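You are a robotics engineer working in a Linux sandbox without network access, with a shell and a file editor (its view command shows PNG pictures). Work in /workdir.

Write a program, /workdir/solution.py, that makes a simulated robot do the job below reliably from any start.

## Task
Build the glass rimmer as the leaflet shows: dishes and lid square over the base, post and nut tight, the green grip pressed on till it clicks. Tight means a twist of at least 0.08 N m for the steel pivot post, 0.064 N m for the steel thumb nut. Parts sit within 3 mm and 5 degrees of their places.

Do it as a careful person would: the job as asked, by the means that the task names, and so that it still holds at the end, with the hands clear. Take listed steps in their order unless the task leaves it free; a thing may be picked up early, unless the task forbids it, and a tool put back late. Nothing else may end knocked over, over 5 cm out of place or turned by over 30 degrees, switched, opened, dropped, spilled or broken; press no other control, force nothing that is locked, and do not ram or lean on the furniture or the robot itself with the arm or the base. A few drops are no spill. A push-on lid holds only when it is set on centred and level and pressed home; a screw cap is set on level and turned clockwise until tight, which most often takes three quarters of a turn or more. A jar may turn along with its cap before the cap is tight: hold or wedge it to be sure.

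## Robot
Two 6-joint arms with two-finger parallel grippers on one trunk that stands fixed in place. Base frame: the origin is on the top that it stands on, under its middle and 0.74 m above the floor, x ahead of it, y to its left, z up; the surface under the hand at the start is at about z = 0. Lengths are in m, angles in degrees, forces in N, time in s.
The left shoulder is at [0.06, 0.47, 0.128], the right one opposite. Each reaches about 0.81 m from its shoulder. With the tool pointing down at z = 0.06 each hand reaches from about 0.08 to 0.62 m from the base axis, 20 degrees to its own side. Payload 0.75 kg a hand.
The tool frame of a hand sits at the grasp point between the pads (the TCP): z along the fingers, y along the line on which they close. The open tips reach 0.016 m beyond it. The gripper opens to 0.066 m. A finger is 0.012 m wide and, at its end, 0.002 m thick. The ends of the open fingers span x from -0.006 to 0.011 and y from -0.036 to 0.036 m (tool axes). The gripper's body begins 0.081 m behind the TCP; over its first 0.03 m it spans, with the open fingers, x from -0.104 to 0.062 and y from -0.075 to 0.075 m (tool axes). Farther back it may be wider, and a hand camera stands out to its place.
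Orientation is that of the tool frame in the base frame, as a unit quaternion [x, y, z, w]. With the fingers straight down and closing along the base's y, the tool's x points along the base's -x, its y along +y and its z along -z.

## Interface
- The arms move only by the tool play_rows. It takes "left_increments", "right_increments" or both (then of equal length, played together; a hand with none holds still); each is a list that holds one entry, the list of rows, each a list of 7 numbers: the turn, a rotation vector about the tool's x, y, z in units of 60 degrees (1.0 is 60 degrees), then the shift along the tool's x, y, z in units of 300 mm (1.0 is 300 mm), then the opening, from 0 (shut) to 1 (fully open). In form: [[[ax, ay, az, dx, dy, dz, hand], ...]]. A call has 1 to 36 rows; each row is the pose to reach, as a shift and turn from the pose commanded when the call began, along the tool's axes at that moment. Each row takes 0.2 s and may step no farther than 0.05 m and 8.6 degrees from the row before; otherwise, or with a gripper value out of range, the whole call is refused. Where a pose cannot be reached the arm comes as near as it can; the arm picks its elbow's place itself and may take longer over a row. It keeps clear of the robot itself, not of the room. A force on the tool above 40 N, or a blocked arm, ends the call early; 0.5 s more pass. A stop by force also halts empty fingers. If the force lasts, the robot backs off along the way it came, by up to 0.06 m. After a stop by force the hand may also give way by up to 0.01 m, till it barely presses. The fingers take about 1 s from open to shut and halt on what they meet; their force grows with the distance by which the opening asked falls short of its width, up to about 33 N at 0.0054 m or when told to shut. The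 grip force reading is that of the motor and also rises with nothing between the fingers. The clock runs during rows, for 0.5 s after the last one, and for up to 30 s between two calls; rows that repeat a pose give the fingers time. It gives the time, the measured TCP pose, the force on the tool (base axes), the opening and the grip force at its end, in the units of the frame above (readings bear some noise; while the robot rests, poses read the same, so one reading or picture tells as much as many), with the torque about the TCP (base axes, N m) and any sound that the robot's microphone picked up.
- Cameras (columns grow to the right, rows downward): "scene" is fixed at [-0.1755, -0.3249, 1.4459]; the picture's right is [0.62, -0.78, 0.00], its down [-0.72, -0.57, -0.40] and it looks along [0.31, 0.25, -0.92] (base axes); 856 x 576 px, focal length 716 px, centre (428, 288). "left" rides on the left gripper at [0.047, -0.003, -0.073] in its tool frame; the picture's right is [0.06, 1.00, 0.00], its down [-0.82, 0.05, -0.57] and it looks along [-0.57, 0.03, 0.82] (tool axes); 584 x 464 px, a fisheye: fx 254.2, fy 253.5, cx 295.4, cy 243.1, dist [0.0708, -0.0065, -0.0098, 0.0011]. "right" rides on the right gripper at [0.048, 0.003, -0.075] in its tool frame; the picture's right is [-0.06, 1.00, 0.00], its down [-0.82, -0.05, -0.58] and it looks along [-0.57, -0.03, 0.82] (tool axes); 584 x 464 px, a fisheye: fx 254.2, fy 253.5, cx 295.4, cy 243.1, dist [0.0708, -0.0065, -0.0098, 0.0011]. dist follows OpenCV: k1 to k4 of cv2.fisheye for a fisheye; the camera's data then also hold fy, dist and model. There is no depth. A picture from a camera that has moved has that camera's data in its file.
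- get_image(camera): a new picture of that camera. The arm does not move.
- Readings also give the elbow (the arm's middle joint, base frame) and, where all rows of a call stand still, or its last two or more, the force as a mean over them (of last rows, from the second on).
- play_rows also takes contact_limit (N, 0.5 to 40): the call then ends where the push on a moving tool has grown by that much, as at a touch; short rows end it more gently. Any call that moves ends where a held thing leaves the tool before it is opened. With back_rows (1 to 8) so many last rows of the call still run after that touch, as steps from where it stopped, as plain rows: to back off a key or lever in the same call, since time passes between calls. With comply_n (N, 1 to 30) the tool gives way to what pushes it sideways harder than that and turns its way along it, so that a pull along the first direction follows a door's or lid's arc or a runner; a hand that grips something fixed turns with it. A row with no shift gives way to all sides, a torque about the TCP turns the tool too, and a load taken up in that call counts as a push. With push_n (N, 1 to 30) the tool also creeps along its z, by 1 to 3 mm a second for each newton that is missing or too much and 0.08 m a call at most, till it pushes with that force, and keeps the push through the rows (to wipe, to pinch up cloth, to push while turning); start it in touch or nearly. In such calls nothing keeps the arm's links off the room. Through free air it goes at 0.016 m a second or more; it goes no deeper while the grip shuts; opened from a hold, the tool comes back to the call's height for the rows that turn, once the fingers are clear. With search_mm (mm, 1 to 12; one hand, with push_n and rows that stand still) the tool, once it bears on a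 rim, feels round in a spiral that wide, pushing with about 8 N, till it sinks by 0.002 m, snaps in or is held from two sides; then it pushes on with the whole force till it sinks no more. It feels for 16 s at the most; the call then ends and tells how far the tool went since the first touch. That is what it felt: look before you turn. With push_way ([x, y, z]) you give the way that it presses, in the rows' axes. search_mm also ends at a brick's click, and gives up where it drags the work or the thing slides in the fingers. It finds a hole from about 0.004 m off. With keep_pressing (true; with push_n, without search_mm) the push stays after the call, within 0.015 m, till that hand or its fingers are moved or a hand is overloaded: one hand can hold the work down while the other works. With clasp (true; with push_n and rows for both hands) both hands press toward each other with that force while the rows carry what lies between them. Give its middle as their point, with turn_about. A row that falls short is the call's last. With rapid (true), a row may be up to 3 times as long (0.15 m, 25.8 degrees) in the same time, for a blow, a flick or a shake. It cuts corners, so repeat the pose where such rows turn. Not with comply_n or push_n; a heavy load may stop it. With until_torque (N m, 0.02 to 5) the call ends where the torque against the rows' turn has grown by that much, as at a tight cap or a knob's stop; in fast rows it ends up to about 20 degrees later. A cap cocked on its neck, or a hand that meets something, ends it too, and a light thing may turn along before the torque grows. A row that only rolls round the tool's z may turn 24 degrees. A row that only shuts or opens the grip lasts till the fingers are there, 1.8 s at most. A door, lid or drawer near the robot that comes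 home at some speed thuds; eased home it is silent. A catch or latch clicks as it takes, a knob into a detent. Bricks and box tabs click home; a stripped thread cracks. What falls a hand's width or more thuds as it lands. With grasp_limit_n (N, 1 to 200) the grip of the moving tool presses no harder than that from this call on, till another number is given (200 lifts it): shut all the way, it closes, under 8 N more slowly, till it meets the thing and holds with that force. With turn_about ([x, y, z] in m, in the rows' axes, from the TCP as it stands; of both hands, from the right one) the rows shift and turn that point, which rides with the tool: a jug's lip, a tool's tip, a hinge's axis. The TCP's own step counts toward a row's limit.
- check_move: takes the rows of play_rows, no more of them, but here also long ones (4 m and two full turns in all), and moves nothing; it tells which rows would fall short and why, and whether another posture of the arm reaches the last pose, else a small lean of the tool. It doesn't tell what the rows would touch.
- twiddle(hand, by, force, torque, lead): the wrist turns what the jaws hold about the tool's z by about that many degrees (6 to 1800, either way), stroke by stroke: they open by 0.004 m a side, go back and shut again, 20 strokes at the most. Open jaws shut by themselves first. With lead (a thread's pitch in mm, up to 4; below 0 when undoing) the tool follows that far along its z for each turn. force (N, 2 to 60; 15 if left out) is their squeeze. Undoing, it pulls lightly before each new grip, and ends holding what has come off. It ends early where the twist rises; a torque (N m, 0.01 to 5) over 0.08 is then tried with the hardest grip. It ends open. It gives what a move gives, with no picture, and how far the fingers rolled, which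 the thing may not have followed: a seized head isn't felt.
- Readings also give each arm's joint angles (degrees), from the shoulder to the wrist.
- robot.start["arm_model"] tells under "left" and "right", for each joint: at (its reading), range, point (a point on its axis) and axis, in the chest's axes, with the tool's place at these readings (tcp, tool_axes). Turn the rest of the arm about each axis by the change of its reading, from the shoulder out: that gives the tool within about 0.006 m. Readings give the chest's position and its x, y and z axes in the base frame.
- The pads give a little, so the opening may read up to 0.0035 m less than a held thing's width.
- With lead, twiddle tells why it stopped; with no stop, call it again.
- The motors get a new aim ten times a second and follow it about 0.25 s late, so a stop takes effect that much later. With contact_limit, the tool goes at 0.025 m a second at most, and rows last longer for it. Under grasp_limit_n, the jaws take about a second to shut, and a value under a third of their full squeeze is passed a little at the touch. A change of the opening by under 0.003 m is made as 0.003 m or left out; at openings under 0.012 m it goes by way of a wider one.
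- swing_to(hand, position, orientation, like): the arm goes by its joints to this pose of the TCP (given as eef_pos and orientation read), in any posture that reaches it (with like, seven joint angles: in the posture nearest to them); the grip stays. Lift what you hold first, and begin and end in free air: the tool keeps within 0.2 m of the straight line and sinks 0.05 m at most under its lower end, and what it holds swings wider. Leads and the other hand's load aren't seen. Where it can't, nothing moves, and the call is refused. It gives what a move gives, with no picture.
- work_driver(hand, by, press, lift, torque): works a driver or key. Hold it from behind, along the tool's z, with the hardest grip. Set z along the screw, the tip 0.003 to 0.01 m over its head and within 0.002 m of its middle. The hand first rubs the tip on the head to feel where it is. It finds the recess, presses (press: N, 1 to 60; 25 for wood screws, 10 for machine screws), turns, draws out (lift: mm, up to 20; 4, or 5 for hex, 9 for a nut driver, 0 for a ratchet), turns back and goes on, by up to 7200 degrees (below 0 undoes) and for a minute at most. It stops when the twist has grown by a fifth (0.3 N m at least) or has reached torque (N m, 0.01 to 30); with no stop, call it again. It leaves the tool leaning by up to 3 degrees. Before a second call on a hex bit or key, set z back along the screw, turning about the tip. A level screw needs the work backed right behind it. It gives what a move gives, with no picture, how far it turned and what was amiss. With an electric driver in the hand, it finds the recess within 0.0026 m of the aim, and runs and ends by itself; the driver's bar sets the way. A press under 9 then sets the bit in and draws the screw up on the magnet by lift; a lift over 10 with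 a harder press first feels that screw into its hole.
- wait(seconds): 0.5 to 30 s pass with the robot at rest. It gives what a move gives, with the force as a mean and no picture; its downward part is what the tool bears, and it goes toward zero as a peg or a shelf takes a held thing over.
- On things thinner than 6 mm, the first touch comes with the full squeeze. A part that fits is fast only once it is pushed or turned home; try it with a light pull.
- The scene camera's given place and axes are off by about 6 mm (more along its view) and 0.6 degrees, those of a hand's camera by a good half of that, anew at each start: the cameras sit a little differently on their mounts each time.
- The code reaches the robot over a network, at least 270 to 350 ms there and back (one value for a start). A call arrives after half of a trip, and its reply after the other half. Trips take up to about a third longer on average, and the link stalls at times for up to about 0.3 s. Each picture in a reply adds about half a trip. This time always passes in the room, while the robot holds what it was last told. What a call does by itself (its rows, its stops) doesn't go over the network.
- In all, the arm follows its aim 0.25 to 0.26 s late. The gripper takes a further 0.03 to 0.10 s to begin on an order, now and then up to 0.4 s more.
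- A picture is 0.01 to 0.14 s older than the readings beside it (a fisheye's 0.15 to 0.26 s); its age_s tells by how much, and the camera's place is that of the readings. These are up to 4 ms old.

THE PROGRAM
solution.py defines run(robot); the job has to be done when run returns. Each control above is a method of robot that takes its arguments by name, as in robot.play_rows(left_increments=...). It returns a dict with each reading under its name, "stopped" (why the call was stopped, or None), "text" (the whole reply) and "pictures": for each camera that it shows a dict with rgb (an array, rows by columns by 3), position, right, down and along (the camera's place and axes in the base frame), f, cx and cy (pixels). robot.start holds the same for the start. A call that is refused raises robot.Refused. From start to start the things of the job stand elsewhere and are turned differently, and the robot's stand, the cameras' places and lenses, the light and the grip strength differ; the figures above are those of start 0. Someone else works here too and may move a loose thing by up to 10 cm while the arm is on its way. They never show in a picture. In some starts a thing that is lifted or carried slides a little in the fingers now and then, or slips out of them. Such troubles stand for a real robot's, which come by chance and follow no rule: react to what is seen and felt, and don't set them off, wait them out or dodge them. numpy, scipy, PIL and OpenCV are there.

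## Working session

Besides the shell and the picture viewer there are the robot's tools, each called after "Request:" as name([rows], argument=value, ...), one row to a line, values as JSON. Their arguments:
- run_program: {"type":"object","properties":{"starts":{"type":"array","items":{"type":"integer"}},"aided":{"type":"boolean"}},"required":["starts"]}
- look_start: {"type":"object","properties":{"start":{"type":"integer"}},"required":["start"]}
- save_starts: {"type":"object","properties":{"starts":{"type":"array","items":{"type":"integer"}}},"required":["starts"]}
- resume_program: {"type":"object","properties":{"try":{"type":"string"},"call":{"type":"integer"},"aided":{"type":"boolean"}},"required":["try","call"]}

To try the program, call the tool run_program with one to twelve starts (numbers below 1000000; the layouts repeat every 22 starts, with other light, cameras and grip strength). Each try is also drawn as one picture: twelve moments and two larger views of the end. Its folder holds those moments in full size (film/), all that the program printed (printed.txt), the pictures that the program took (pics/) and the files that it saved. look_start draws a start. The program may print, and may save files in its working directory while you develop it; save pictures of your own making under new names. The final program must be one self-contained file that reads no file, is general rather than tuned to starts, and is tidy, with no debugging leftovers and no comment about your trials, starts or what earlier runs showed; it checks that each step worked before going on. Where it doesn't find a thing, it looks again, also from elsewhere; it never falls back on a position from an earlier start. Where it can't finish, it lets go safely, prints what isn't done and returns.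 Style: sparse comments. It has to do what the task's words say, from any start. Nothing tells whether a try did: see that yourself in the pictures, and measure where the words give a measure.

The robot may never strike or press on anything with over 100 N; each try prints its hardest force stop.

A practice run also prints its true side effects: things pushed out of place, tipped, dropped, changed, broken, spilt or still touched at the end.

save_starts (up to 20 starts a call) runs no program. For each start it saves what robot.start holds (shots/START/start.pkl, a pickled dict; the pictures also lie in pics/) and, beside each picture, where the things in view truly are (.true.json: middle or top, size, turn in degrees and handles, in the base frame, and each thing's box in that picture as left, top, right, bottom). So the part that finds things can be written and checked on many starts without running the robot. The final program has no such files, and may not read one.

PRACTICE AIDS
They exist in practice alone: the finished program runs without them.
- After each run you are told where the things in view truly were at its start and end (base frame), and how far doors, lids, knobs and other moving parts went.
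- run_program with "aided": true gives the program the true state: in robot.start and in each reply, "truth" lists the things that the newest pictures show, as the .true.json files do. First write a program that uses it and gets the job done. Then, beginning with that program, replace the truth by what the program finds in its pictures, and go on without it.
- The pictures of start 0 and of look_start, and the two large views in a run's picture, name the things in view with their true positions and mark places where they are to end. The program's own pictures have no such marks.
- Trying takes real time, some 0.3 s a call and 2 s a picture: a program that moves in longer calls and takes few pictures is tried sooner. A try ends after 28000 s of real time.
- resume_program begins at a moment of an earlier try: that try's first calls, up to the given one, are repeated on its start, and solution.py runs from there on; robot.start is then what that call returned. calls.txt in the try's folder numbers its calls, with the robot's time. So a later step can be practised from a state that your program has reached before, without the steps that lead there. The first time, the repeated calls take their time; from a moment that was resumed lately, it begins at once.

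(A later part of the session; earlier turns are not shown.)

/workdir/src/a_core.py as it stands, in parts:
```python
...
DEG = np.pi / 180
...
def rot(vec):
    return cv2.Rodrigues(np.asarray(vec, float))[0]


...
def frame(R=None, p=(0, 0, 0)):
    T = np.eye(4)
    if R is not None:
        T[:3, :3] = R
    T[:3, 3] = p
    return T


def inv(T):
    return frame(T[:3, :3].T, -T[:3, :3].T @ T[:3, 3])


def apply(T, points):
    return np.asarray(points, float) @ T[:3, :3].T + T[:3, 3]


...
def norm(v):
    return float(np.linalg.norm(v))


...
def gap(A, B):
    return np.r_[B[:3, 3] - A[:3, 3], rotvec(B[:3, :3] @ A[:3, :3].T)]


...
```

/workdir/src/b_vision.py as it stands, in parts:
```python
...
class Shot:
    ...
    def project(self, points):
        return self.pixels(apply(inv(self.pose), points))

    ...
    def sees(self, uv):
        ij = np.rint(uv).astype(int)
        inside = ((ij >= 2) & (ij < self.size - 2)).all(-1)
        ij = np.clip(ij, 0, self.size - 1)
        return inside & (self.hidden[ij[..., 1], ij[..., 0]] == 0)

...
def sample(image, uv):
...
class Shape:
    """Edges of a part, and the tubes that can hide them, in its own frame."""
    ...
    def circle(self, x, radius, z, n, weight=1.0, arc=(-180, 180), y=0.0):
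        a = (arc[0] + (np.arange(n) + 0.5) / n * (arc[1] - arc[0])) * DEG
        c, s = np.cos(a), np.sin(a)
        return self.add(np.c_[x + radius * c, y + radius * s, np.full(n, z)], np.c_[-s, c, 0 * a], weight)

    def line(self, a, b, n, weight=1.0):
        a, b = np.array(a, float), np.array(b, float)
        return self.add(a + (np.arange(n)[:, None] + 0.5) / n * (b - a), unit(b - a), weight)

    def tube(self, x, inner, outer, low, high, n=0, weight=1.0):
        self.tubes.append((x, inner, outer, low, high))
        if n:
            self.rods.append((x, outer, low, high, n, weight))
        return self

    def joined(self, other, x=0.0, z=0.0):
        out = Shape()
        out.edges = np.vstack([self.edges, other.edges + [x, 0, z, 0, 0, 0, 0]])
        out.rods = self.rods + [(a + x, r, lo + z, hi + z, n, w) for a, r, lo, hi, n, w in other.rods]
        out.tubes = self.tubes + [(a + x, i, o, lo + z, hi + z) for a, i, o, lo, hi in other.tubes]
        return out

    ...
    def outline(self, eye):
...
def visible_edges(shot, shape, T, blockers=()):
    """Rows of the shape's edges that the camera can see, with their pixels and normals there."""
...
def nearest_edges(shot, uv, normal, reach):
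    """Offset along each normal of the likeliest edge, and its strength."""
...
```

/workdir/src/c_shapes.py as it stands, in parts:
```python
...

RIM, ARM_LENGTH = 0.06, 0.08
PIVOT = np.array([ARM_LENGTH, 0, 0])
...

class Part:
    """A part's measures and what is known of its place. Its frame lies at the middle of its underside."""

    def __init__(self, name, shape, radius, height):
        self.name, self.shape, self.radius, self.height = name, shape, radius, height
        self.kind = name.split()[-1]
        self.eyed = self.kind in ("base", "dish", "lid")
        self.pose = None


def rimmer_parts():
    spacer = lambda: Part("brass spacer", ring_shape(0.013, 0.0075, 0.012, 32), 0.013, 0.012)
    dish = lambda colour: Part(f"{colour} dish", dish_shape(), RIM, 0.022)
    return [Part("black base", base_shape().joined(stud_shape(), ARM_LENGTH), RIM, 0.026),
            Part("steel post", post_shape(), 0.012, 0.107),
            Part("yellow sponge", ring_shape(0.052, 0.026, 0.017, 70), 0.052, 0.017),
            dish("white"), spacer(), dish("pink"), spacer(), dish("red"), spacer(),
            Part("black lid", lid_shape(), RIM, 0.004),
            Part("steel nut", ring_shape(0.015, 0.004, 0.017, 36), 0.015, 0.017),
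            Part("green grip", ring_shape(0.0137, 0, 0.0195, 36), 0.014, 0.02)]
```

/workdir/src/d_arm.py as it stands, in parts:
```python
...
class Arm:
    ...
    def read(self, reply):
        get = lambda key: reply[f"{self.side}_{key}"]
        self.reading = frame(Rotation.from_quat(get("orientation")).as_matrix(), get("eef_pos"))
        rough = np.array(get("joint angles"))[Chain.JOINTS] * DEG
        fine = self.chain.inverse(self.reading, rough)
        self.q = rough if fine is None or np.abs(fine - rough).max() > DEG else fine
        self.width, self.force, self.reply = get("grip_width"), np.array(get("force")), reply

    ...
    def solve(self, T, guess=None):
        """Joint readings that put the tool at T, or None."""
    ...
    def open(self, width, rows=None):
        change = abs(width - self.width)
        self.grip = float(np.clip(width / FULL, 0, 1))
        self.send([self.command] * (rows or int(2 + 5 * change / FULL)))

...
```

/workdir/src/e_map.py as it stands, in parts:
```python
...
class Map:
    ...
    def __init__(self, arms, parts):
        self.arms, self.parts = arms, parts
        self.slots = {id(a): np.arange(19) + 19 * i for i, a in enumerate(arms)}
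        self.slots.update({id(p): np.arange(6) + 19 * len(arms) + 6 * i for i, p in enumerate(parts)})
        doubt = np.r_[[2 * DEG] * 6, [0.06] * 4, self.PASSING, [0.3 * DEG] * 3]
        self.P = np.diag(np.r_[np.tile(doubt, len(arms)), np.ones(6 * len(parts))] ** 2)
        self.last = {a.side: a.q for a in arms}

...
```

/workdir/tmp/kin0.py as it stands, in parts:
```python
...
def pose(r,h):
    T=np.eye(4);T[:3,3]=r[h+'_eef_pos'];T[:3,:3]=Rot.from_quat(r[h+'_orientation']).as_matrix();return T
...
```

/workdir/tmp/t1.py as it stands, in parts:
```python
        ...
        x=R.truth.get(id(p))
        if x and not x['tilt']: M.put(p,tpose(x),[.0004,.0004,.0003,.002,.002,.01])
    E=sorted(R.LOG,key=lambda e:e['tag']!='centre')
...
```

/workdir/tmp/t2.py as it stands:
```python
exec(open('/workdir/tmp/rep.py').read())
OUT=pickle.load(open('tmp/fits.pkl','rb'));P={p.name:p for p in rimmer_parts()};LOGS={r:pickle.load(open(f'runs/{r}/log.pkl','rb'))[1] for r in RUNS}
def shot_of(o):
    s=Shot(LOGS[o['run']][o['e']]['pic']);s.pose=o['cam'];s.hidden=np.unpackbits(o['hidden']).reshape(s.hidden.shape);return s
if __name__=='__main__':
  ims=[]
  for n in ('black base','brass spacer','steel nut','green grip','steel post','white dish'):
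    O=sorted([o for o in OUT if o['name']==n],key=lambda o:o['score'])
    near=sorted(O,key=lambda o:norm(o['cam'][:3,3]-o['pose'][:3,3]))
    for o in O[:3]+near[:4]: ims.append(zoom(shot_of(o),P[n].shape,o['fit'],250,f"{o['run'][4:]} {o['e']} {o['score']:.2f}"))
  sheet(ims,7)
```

View /workdir/tmp/a.png

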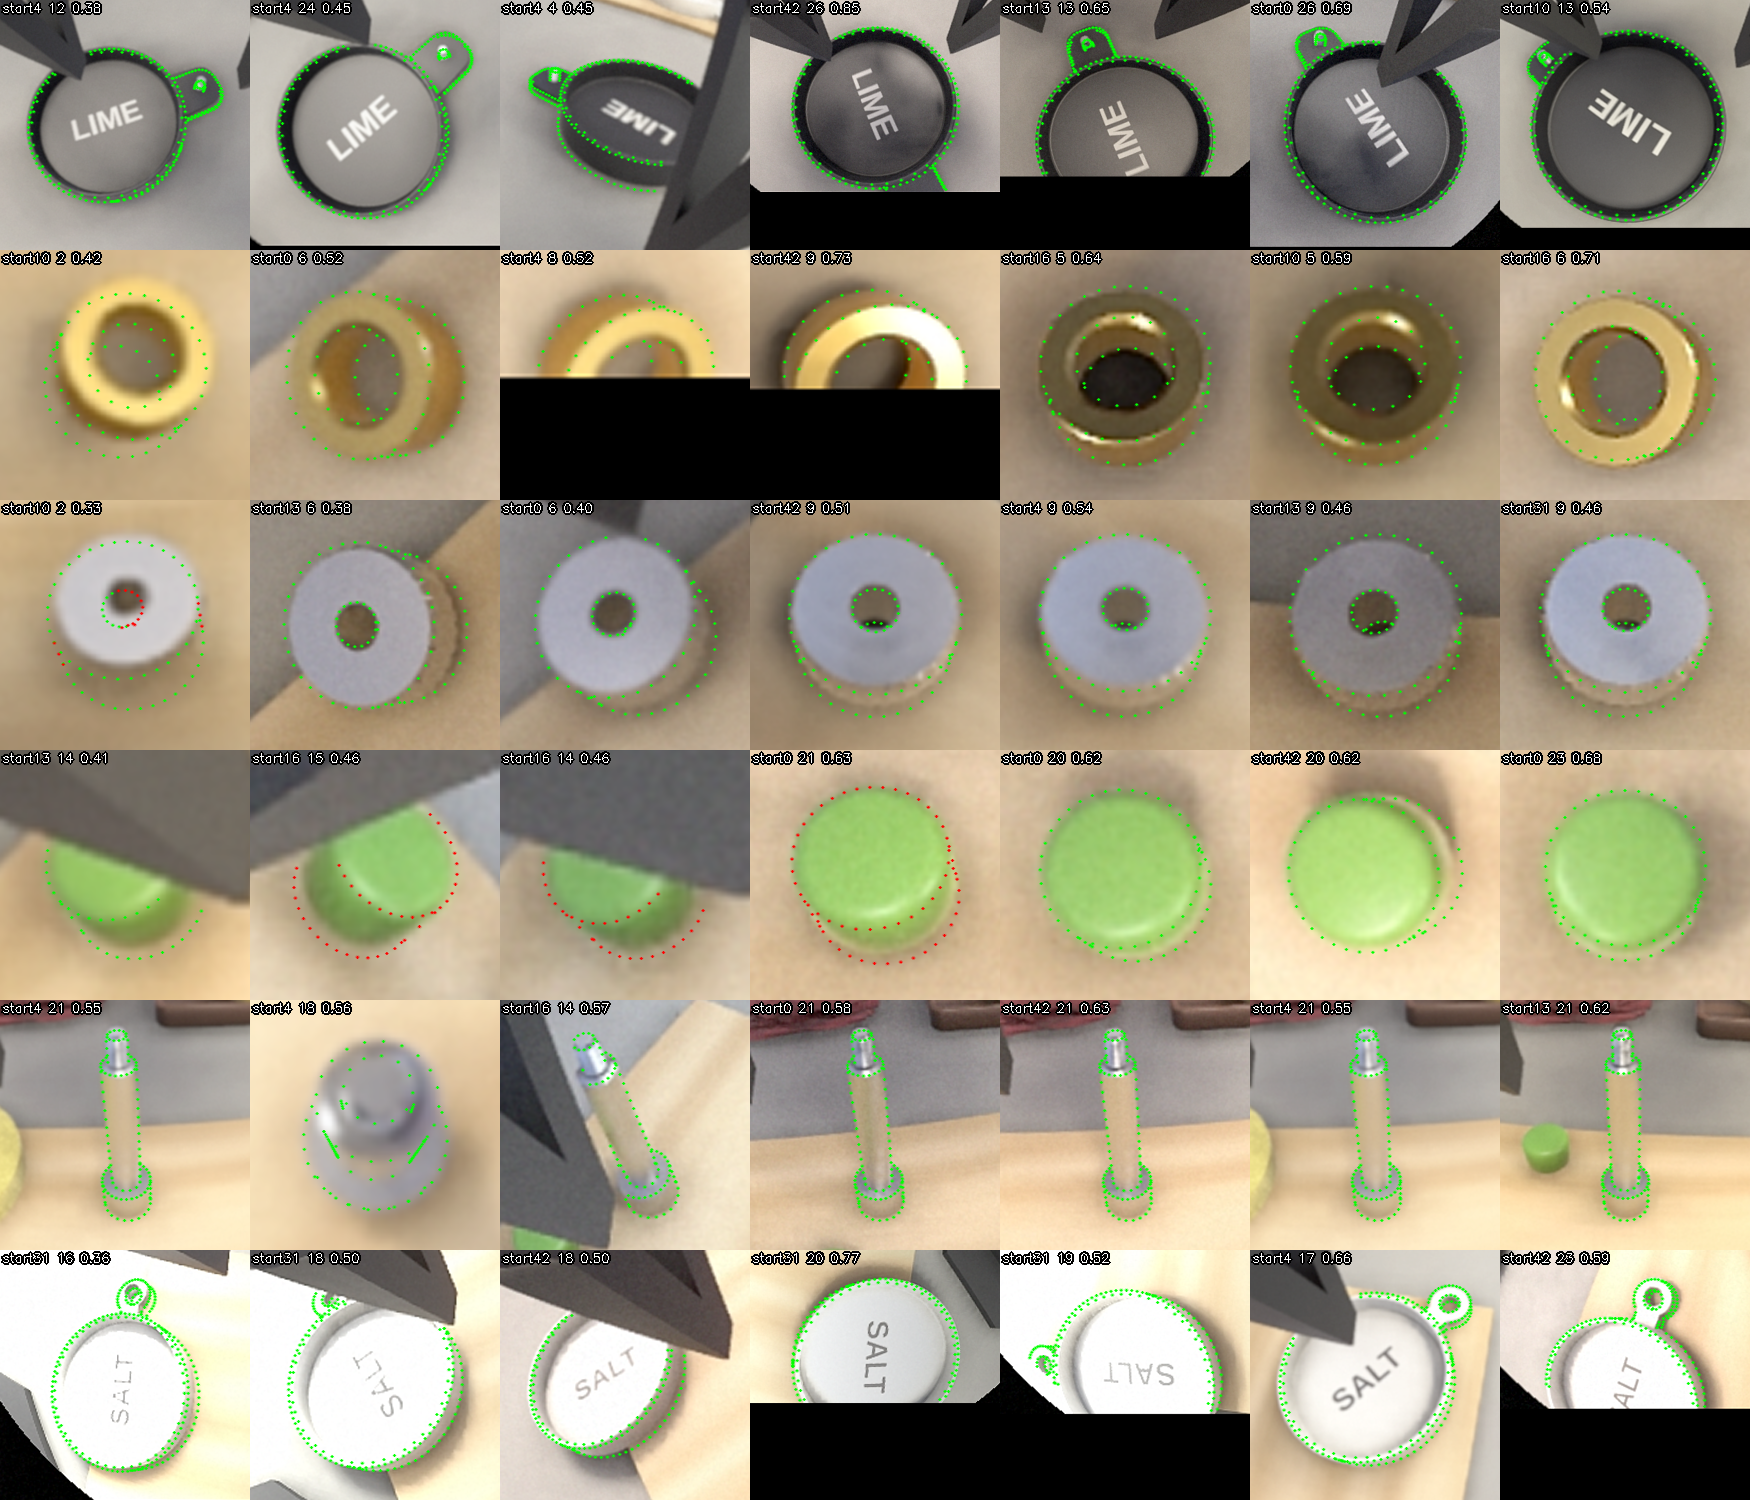

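```bash
cd /workdir && cat > tmp/t3.py <<'E'
exec(open('/workdir/tmp/t2.py').read().split("if __name__")[0])
def bundle(name,make,g0,free,maxd=.25,reach=2.5):
    O=[o for o in OUT if name in o['name'] and norm(o['cam'][:3,3]-o['pose'][:3,3])<maxd and o['seen']>.7]
    med=np.percentile([o['score'] for o in O],35);items=[[shot_of(o),o['fit'].copy(),o['fit']] for o in O if o['score']>=med]
    g=dict(g0);K=np.diag([1/.0005**2]*3+[1/.003**2]*3)
    for it in range(6):
        H=np.eye(len(free))/.003**2;b=np.array([g0[f]-g[f] for f in free])/.003**2;back=[];shapes=[make(g)]+[make({**g,f:g[f]+1e-5}) for f in free];sc=[]
        for s,T,T0 in items:
            keep,rows,uv,n=visible_edges(s,shapes[0],T);uv,n=uv[keep],n[keep];off,st=nearest_edges(s,uv,n,reach+(it<2));eye=apply(inv(T),s.pose[:3,3])
            G=np.array([((s.project(apply(T,sh.outline(eye)[keep,:3]))-uv)*n).sum(1)/1e-5 for sh in shapes[1:]]).T
            world=apply(T,rows[keep,:3]);slope=np.stack([((s.project(world+e*1e-5)-uv)*n).sum(1)/1e-5 for e in np.eye(3)],1);J=np.c_[slope,np.cross(world-T[:3,3],slope)]
            W=st**2/(st**2+50)*rows[keep,6]/(1+(off/1.)**2)**2;sc.append((st**2/(st**2+25)*rows[keep,6]*np.exp(-.5*(off/.8)**2)).sum()/rows[keep,6].sum())
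            A=J.T@(J*W[:,None])+K;B=J.T@(G*W[:,None]);a=J.T@(W*off)+K@gap(T,T0)
            H+=G.T@(G*W[:,None])-B.T@np.linalg.solve(A,B);b+=G.T@(W*off)-B.T@np.linalg.solve(A,a);back.append((A,B,a))
        d=np.linalg.solve(H,b)
        for f,x in zip(free,d): g[f]+=x
        for x,(A,B,a) in zip(items,back):
            s=np.linalg.solve(A,a-B@d);x[1]=frame(rot(s[3:])@x[1][:3,:3],x[1][:3,3]+s[:3])
    sd=np.sqrt(np.diag(np.linalg.inv(H)));print(name,len(items),round(np.mean(sc),2),' '.join(f'{f}={g[f]*1e3:.2f}({e*1e3:.2f})' for f,e in zip(free,sd)))
def ringm(g):
    s=Shape().circle(0,g['rt'],g['h'],32).circle(0,g['rb'],g['zb'],32).tube(0,g['ri'],min(g['rt'],g['rb']),g['zb'],g['h'])
    return s.circle(0,g['ri'],g['h'],16).circle(0,g['rl'],0,16,.5) if g['ri'] else s
bundle('spacer',ringm,dict(rt=.0127,rb=.013,ri=.0078,rl=.0075,h=.012,zb=0),['rt','rb','ri','rl'])
bundle('nut',ringm,dict(rt=.0142,rb=.0145,ri=.004,rl=.004,h=.017,zb=0),['rt','rb','ri','rl'])
bundle('grip',ringm,dict(rt=.0135,rb=.012,ri=0,rl=0,h=.018,zb=0),['rt','rb','h'],.3)
bundle('sponge',ringm,dict(rt=.052,rb=.052,ri=.026,rl=.026,h=.017,zb=0),['rt','rb','ri','rl'],.3)
def postm(g):
    s=Shape().tube(0,0,g['rf'],0,g['hf'],4,.5).circle(0,g['rf'],0,20,.5).circle(0,g['rf'],g['hf'],30)
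    s.tube(0,0,g['rs'],g['hf'],g['hs'],14,.6).circle(0,g['rs'],g['hf'],12).circle(0,g['rs'],g['hs'],20)
    return s.tube(0,0,g['rt'],g['hs'],.106,4).circle(0,g['rtt'],g['ht'],12)
g=dict(rf=.012,hf=.02,rs=.007,hs=.093,rt=.004,rtt=.0036,ht=.1066);bundle('post',postm,g,list(g),.3)
def basem(g):
    s=Shape().circle(0,RIM,.026,90).circle(0,g['ri'],.026,40,.4).circle(0,g['rb'],0,70,1,(24,336)).circle(0,g['rf'],g['fl'],40,.5)
    half,end,corner=g['w'],g['end'],g['r']
    for z in(0,g['t']):
        for side in(-1,1):
            s.line((RIM,side*half,z),(end-corner,side*half,z),8);s.circle(end-corner,corner,z,7,1,(0,90*side),side*(half-corner))
        s.line((end,corner-half,z),(end,half-corner,z),3)
    s.tube(.08,0,.0185,0,g['t']).tube(.068,0,.0185,0,g['t']).tube(0,.0573,RIM,0,.026,4).tube(0,0,RIM,0,g['fl'])
    return s.tube(g['sx'],0,g['sr'],g['t'],g['sh']-.001,4).circle(g['sx'],g['sr']-.0005,g['sh']-.0005,10)
g=dict(ri=.0573,rb=.06,rf=.057,fl=.005,w=.019,end=.099,r=.0145,t=.006,sx=.08,sr=.004,sh=.018);bundle('base',basem,g,list(g),.3)
def eye(g):
    s=Shape().tube(g['x'],g['rh'],g['ro'],0,g['z1']).tube(.063,0,.0095,0,g['z1'])
    for z in(0,g['z1']):
        s.circle(g['x'],g['ro'],z,26,1.5,(-135,135)).circle(g['x'],g['rh'],z,14,.7)
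        for y in(-1,1): s.line((RIM,y*g['w'],z),(.067,y*g['w'],z),3)
    return s
def dishm(g): return eye(g).tube(0,g['ri'],RIM,0,.022,4).tube(0,0,RIM,0,g['fl']).circle(0,RIM,.022,90).circle(0,g['ri'],.022,50,.6).circle(0,g['rb'],0,70,1,(12,348)).circle(0,g['rf'],g['fl'],40,.5)
g=dict(x=.08,rh=.0075,ro=.016,z1=.01,w=.01,ri=.0572,fl=.003,rb=.06,rf=.057);bundle('dish',dishm,g,list(g),.3)
def lidm(g):
    s=eye(g).tube(0,0,RIM,0,g['h']).tube(0,0,g['br'],g['h'],g['bh'],3,.5).tube(0,0,g['pr'],g['bh'],.025,3,.5)
    s.circle(0,g['br'],g['bh'],16,.5).circle(0,g['br'],g['h'],16,.5).circle(0,g['pr']-.0005,.0255,8,.5)
    return s.circle(0,RIM,g['h'],90,1,(12,348)).circle(0,RIM,0,70,1,(12,348))
g=dict(x=.08,rh=.0075,ro=.016,z1=.008,w=.01,h=.004,br=.011,bh=.015,pr=.005);bundle('lid',lidm,g,list(g),.33)
# colours
for n,pts in (('black base',(.04,.005)),('black lid',(.035,.004)),('white dish',(.042,.003)),('pink dish',(.042,.003)),('red dish',(.042,.003)),('yellow sponge',(.039,.017)),('brass spacer',(.0103,.012)),('steel nut',(.009,.017)),('green grip',(.007,.02)),('steel post',(.0098,.02))):
    C=[];G=[]
    for o in OUT:
        if o['name']==n and o['score']>.5:
            s=shot_of(o);a=np.arange(24)*15*DEG;ring=lambda r,z:s.project(apply(o['fit'],np.c_[r*np.cos(a),r*np.sin(a),0*a+z]))
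            uv=ring(*pts);k=s.sees(uv)
            if k.sum()>8: c=np.median(sample(s.rgb,uv[k]),0);C.append(c);G.append(np.median(s.rgb[s.hidden==0].max(1)))
    C=np.array(C)+4.;pr=lambda v:np.percentile(v,[0,5,50,95,100])
    print(n,'r/g',pr(np.log(C[:,0]/C[:,1])),'g/b',pr(np.log(C[:,1]/C[:,2])),'v',pr(C.max(1)/G))
E
python tmp/t3.py
```

```text
spacer 54 0.82 rt=12.85(0.02) rb=12.74(0.03) ri=8.36(0.03) rl=8.13(0.08)
nut 17 0.74 rt=14.26(0.04) rb=14.00(0.08) ri=4.03(0.04) rl=4.04(0.15)
grip 23 0.69 rt=13.73(0.05) rb=11.51(0.09) h=18.77(0.28)
sponge 14 0.77 rt=52.07(0.07) rb=51.72(0.12) ri=25.92(0.08) rl=26.31(0.28)
post 34 0.73 rf=11.89(0.04) hf=19.50(0.27) rs=6.90(0.03) hs=92.16(0.21) rt=3.93(0.05) rtt=3.61(0.04) ht=106.77(0.21)
base 37 0.65 ri=57.38(0.05) rb=59.45(0.10) rf=56.90(0.09) fl=7.41(0.23) w=18.94(0.05) end=99.96(0.11) r=14.96(0.27) t=5.96(0.16) sx=81.54(0.10) sr=3.97(0.05) sh=17.57(0.24)
dish 27 0.74 x=81.94(0.06) rh=7.54(0.07) ro=14.52(0.04) z1=9.47(0.17) w=9.12(0.09) ri=56.91(0.05) fl=2.50(0.46) rb=59.60(0.06) rf=57.32(0.20)
lid 17 0.79 x=81.68(0.10) rh=7.53(0.11) ro=14.93(0.06) z1=6.09(0.21) w=9.47(0.13) h=3.26(0.14) br=10.61(0.10) bh=14.21(0.43) pr=4.54(0.14)
black base r/g [-0.03 -0.02  0.03  0.08  0.1 ] g/b [-0.14 -0.12 -0.02  0.06  0.08] v [0.3  0.33 0.46 0.75 0.84]
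black lid r/g [-0.08 -0.06  0.01  0.05  0.05] g/b [-0.19 -0.17 -0.08  0.05  0.07] v [0.36 0.38 0.47 0.66 0.85]
white dish r/g [-0.03 -0.03  0.    0.02  0.04] g/b [-0.03 -0.03  0.    0.04  0.05] v [1.09 1.1  1.27 1.39 1.47]
pink dish r/g [0.44 0.46 0.5  0.54 0.56] g/b [-0.26 -0.24 -0.16 -0.08 -0.05] v [0.74 0.75 0.89 1.11 1.21]
red dish r/g [0.8  0.86 1.02 1.11 1.15] g/b [-0.07 -0.06  0.    0.1   0.11] v [0.57 0.58 0.69 0.88 1.01]
yellow sponge r/g [0.   0.02 0.08 0.1  0.11] g/b [0.35 0.43 0.59 0.68 0.7 ] v [0.84 1.06 1.22 1.44 1.48]
brass spacer r/g [0.   0.   0.21 0.27 0.31] g/b [0.   0.25 0.6  0.74 0.77] v [0.46 0.7  1.1  1.75 2.15]
steel nut r/g [-0.05 -0.04 -0.01  0.03  0.07] g/b [-0.19 -0.17 -0.1   0.02  0.05] v [0.69 0.77 1.06 1.73 1.79]
green grip r/g [-0.4  -0.39 -0.33 -0.24 -0.22] g/b [0.62 0.7  0.79 0.89 0.91] v [0.93 0.98 1.08 1.26 1.28]
steel post r/g [-0.04 -0.04  0.04  0.09  0.1 ] g/b [-0.14 -0.07  0.03  0.11  0.15] v [0.48 0.68 0.78 0.94 0.97]
```

```bash
cd /workdir && python - <<'E'
s=open('/workdir/src/c_shapes.py').read()
a=s.index('RIM, ARM_LENGTH');b=s.index('class Part:')
s=s[:a]+'''RIM, ARM_LENGTH, EYE = 0.06, 0.082, 0.0145
PIVOT = np.array([ARM_LENGTH, 0, 0])


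def eye_shape(height):
    s = Shape().tube(ARM_LENGTH, 0.0075, EYE, 0, height).tube(0.065, 0, 0.0088, 0, height)
    for z in (0, height):
        s.circle(ARM_LENGTH, EYE, z, 26, 1.5, (-138, 138)).circle(ARM_LENGTH, 0.0075, z, 14, 0.7)
        for y in (-0.009, 0.009):
            s.line((RIM, y, z), (0.07, y, z), 4)
    return s


def dish_shape():
    s = eye_shape(0.01).tube(0, 0.057, RIM, 0, 0.022, 4).tube(0, 0, RIM, 0, 0.003)
    return s.circle(0, RIM, 0.022, 90).circle(0, 0.057, 0.022, 50, 0.6).circle(0, 0.0597, 0, 70, 1, (12, 348))


def lid_shape():
    s = eye_shape(0.006).tube(0, 0, RIM, 0, 0.0035).tube(0, 0, 0.0108, 0.004, 0.014, 3, 0.5)
    s.tube(0, 0, 0.0048, 0.014, 0.025, 3, 0.5).circle(0, 0.0042, 0.0255, 8, 0.5)
    s.circle(0, 0.0108, 0.014, 16, 0.5).circle(0, 0.0108, 0.0035, 16, 0.5)
    return s.circle(0, RIM, 0.0035, 90, 1, (12, 348)).circle(0, RIM, 0, 70, 1, (12, 348))


def base_shape():
    s = Shape().circle(0, RIM, 0.026, 90).circle(0, 0.0573, 0.026, 40, 0.5).circle(0, 0.0595, 0, 70, 1, (24, 336))
    s.circle(0, 0.0569, 0.0074, 40, 0.4)
    half, end, corner = 0.019, 0.1, 0.015
    for z in (0, 0.006):
        for side in (-1, 1):
            s.line((RIM, side * half, z), (end - corner, side * half, z), 8)
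            s.circle(end - corner, corner, z, 7, 1, (0, 90 * side), side * (half - corner))
        s.line((end, corner - half, z), (end, half - corner, z), 3)
    s.tube(0.081, 0, 0.0185, 0, 0.006).tube(0.068, 0, 0.0185, 0, 0.006)
    return s.tube(0, 0.0573, RIM, 0, 0.026, 4).tube(0, 0, RIM, 0, 0.006)


def stud_shape():
    return Shape().tube(0, 0, 0.004, 0.006, 0.0168, 4).circle(0, 0.0035, 0.0173, 10)


def post_shape():
    s = Shape().tube(0, 0, 0.012, 0, 0.0197, 4, 0.5).circle(0, 0.0119, 0, 20, 0.5).circle(0, 0.0119, 0.0197, 30)
    s.tube(0, 0, 0.0069, 0.02, 0.0922, 14, 0.6).circle(0, 0.0069, 0.02, 12).circle(0, 0.0069, 0.0922, 20)
    return s.tube(0, 0, 0.004, 0.093, 0.106, 4).circle(0, 0.0036, 0.1067, 12)


def ring_shape(top, bottom, bore, height, n, low=1.0):
    s = Shape().circle(0, top, height, n).circle(0, bottom, 0, n, low)
    s.tube(0, bore, min(top, bottom), 0, height, 3 * (top - bottom < 0.001), low).tube(0, bore, top, 0.8 * height, height)
    return s.circle(0, bore, height, n // 2).circle(0, bore, 0, n // 2, 0.5) if bore else s


'''+s[b:]
a=s.index('def rimmer_parts')
s=s[:a]+'''def rimmer_parts():
    spacer = lambda: Part("brass spacer", ring_shape(0.0129, 0.0128, 0.0083, 0.012, 32), 0.013, 0.012)
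    dish = lambda colour: Part(f"{colour} dish", dish_shape(), RIM, 0.022)
    return [Part("black base", base_shape().joined(stud_shape(), ARM_LENGTH), RIM, 0.026),
            Part("steel post", post_shape(), 0.012, 0.107),
            Part("yellow sponge", ring_shape(0.052, 0.0518, 0.026, 0.017, 70), 0.052, 0.017),
            dish("white"), spacer(), dish("pink"), spacer(), dish("red"), spacer(),
            Part("black lid", lid_shape(), RIM, 0.004),
            Part("steel nut", ring_shape(0.0143, 0.0142, 0.004, 0.017, 36, 0.4), 0.015, 0.017),
            Part("green grip", ring_shape(0.0137, 0.0115, 0, 0.0188, 36), 0.014, 0.02)]
'''
open('/workdir/src/c_shapes.py','w').write(s)
s=open('/workdir/tmp/t3.py').read()
s=s.replace("x=.08,rh=.0075,ro=.016","x=.082,rh=.0075,ro=.0145").replace("z1=.008","z1=.006").replace("w=.01,","w=.009,").replace("sx=.08,","sx=.082,").replace("end=.099","end=.1").replace("fl=.005","fl=.007").split('# colours')[0]
open('/workdir/tmp/t3b.py','w').write(s)
E
sed -i 's/doubt = np.r_\[\[2 \* DEG\] \* 6, \[0.06\] \* 4/doubt = np.r_[np.array([1.3, 1.2, 1, 2.5, 2, 2.8]) * DEG, [0.03] * 4/' src/e_map.py
sed -i 's/\[.0004,.0004,.0003,.002,.002,.01\]/[.0006,.0006,.0003,.002,.002,.01]/' tmp/t1.py
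python tmp/t1.py | cut -c1-200 && python tmp/t3b.py
```

```text
010_start17 2 (array([ 1.47, -1.08,  0.58, -0.98, -2.8 , -2.33]), array([ 1.23,  0.58,  0.01, -0.  ])) (array([ 1.4 ,  0.  , -0.16, -2.89, -0.49, -0.73]), array([-0.25,  0.05,  0.02, -0.  ]))
011_start16 4 (array([ 1.28,  0.71, -0.6 , -2.95,  0.04, -0.16]), array([-0.33, -0.17, -0.06,  0.02])) (array([ 0.22,  0.08, -0.13, -0.39,  0.56,  3.1 ]), array([ 0.23, -0.62, -0.65, -0.26]))
012_start0 4 (array([ 0.64,  0.82, -0.45, -2.79,  0.88, -0.3 ]), array([-0.9 , -0.7 , -0.04, -0.02])) (array([-0.54, -0.94,  0.65,  2.25, -1.09,  5.06]), array([ 0.91, -0.  ,  1.19, -0.36]))
012_start4 4 (array([-0.49, -0.23,  0.28,  0.42,  0.47,  5.37]), array([-0.08, -0.42, -0.02, -0.05])) (array([-1.31,  1.62, -0.94,  1.9 ,  2.32,  2.63]), array([-2.75, -0.32, -2.66,  0.05]))
012_start10 4 (array([-0.55,  0.17, -0.04,  0.67,  0.5 , -0.93]), array([-0.5 , -0.5 ,  0.  , -0.02])) (array([ 0.49,  0.36, -0.11, -1.47, -0.21, -0.5 ]), array([-1.08,  0.18, -0.53,  0.44]))
012_start13 4 (array([ 2.91, -0.98,  0.91, -4.81, -3.49,  0.03]), array([ 1.17, -0.17,  0.08,  0.06])) (array([-1.11, -0.24,  0.22,  3.02, -0.3 , -1.11]), array([-0.65,  0.62,  0.13,  0.02]))
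012_start42 4 (array([ 0.24,  0.01,  0.19, -0.8 ,  0.09,  0.35]), array([ 0.28, -0.76, -0.02, -0.01])) (array([-0.89,  0.7 , -0.33,  2.74,  0.75,  3.76]), array([-2.24, -0.14,  0.48,  0.  ]))
012_start31 4 (array([-0.3 ,  0.26, -0.33,  0.71,  0.83, -0.82]), array([-0.57, -0.18,  0.02, -0.01])) (array([-0.22, -1.34,  0.93,  2.21, -1.42, -0.28]), array([ 1.54, -0.06,  1.57, -0.73]))
black base 79 score [0.46 0.54 0.7  0.78] innov [1.02 1.1  0.86] [0.19 0.12 0.14] mean z -0.1 pred [1.55 1.49 1.36]
black lid 38 score [0.72 0.74 0.84 0.88] innov [0.78 1.   0.75] [0.14 0.1  0.13] mean z 0.49 pred [1.71 1.52 1.38]
brass spacer 156 score [0.55 0.69 0.8  0.88] innov [0.32 0.3  0.22] [0.04 0.04 0.07] mean z 0.01 pred [0.53 0.49 0.68]
green grip 44 score [0.53 0.65 0.72 0.79] innov [0.32 0.36 0.22] [0.05 0.05 0.04] mean z -0.06 pred [0.6  0.56 0.71]
pink dish 36 score [0.48 0.69 0.79 0.85] innov [1.15 1.1  0.4 ] [0.15 0.14 0.08] mean z -0.21 pred [1.58 1.46 1.11]
red dish 29 score [0.62 0.63 0.75 0.82] innov [0.49 0.62 0.28] [0.08 0.07 0.11] mean z -0.13 pred [1.04 1.15 0.92]
steel nut 52 score [0.35 0.69 0.8  0.86] innov [0.34 0.34 0.26] [0.05 0.05 0.05] mean z -0.0 pred [0.71 0.67 0.78]
steel post 58 score [0.54 0.64 0.69 0.75] innov [0.33 0.23 0.25] [0.06 0.06 0.06] mean z -0.08 pred [0.45 0.52 0.68]
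white dish 23 score [0.46 0.51 0.76 0.82] innov [1.   1.12 0.51] [0.16 0.14 0.43] mean z -0.04 pred [1.69 1.64 1.02]
yellow sponge 44 score [0.67 0.72 0.8  0.84] innov [0.76 0.72 0.67] [0.09 0.11 0.08] mean z -0.03 pred [1.26 1.08 1.17]
spacer 54 0.83 rt=12.82(0.02) rb=12.75(0.03) ri=8.36(0.03) rl=8.19(0.08)
nut 17 0.78 rt=14.22(0.03) rb=13.79(0.08) ri=4.06(0.04) rl=4.04(0.12)
grip 23 0.72 rt=13.64(0.05) rb=11.60(0.09) h=18.35(0.24)
sponge 14 0.78 rt=52.07(0.07) rb=51.70(0.12) ri=25.91(0.08) rl=26.34(0.29)
post 34 0.73 rf=11.86(0.04) hf=19.24(0.25) rs=6.90(0.03) hs=91.74(0.19) rt=3.93(0.05) rtt=3.57(0.04) ht=106.48(0.19)
base 36 0.71 ri=57.37(0.04) rb=60.00(3.00) rf=56.58(0.08) fl=9.14(0.20) w=18.88(0.05) end=100.32(0.10) r=14.62(0.25) t=5.92(0.16) sx=82.60(0.08) sr=3.81(0.04) sh=19.44(0.21)
dish 28 0.75 x=82.00(0.06) rh=7.57(0.06) ro=14.48(0.03) z1=9.60(0.15) w=9.05(0.08) ri=56.92(0.05) fl=2.81(0.45) rb=59.65(0.06) rf=57.14(0.19)
lid 16 0.85 x=82.09(0.08) rh=7.44(0.09) ro=14.57(0.05) z1=5.90(0.19) w=9.16(0.11) h=2.96(0.14) br=10.59(0.11) bh=13.99(0.47) pr=4.45(0.15)
```

```bash
cd /workdir && ls && wc -l src/*.py tmp/*.py
```

```text
pics
runs
shots
solution.py
src
start0
tmp
  132 src/a_core.py
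  217 src/b_vision.py
  108 src/c_shapes.py
  166 src/d_arm.py
  115 src/e_map.py
   35 tmp/exp.py
   58 tmp/exp2.py
   14 tmp/f1.py
   16 tmp/f2.py
   59 tmp/f3.py
   14 tmp/f4.py
   24 tmp/feas.py
   14 tmp/fr.py
   10 tmp/fr2.py
  118 tmp/geo.py
   28 tmp/geo1.py
   21 tmp/geo2.py
    7 tmp/kerr.py
   43 tmp/kin0.py
   41 tmp/kmod.py
   29 tmp/lay.py
   12 tmp/mont.py
   10 tmp/ortho.py
   16 tmp/plot.py
   37 tmp/rep.py
   23 tmp/t1.py
   11 tmp/t2.py
   64 tmp/t3.py
   54 tmp/t3b.py
 1496 total
```

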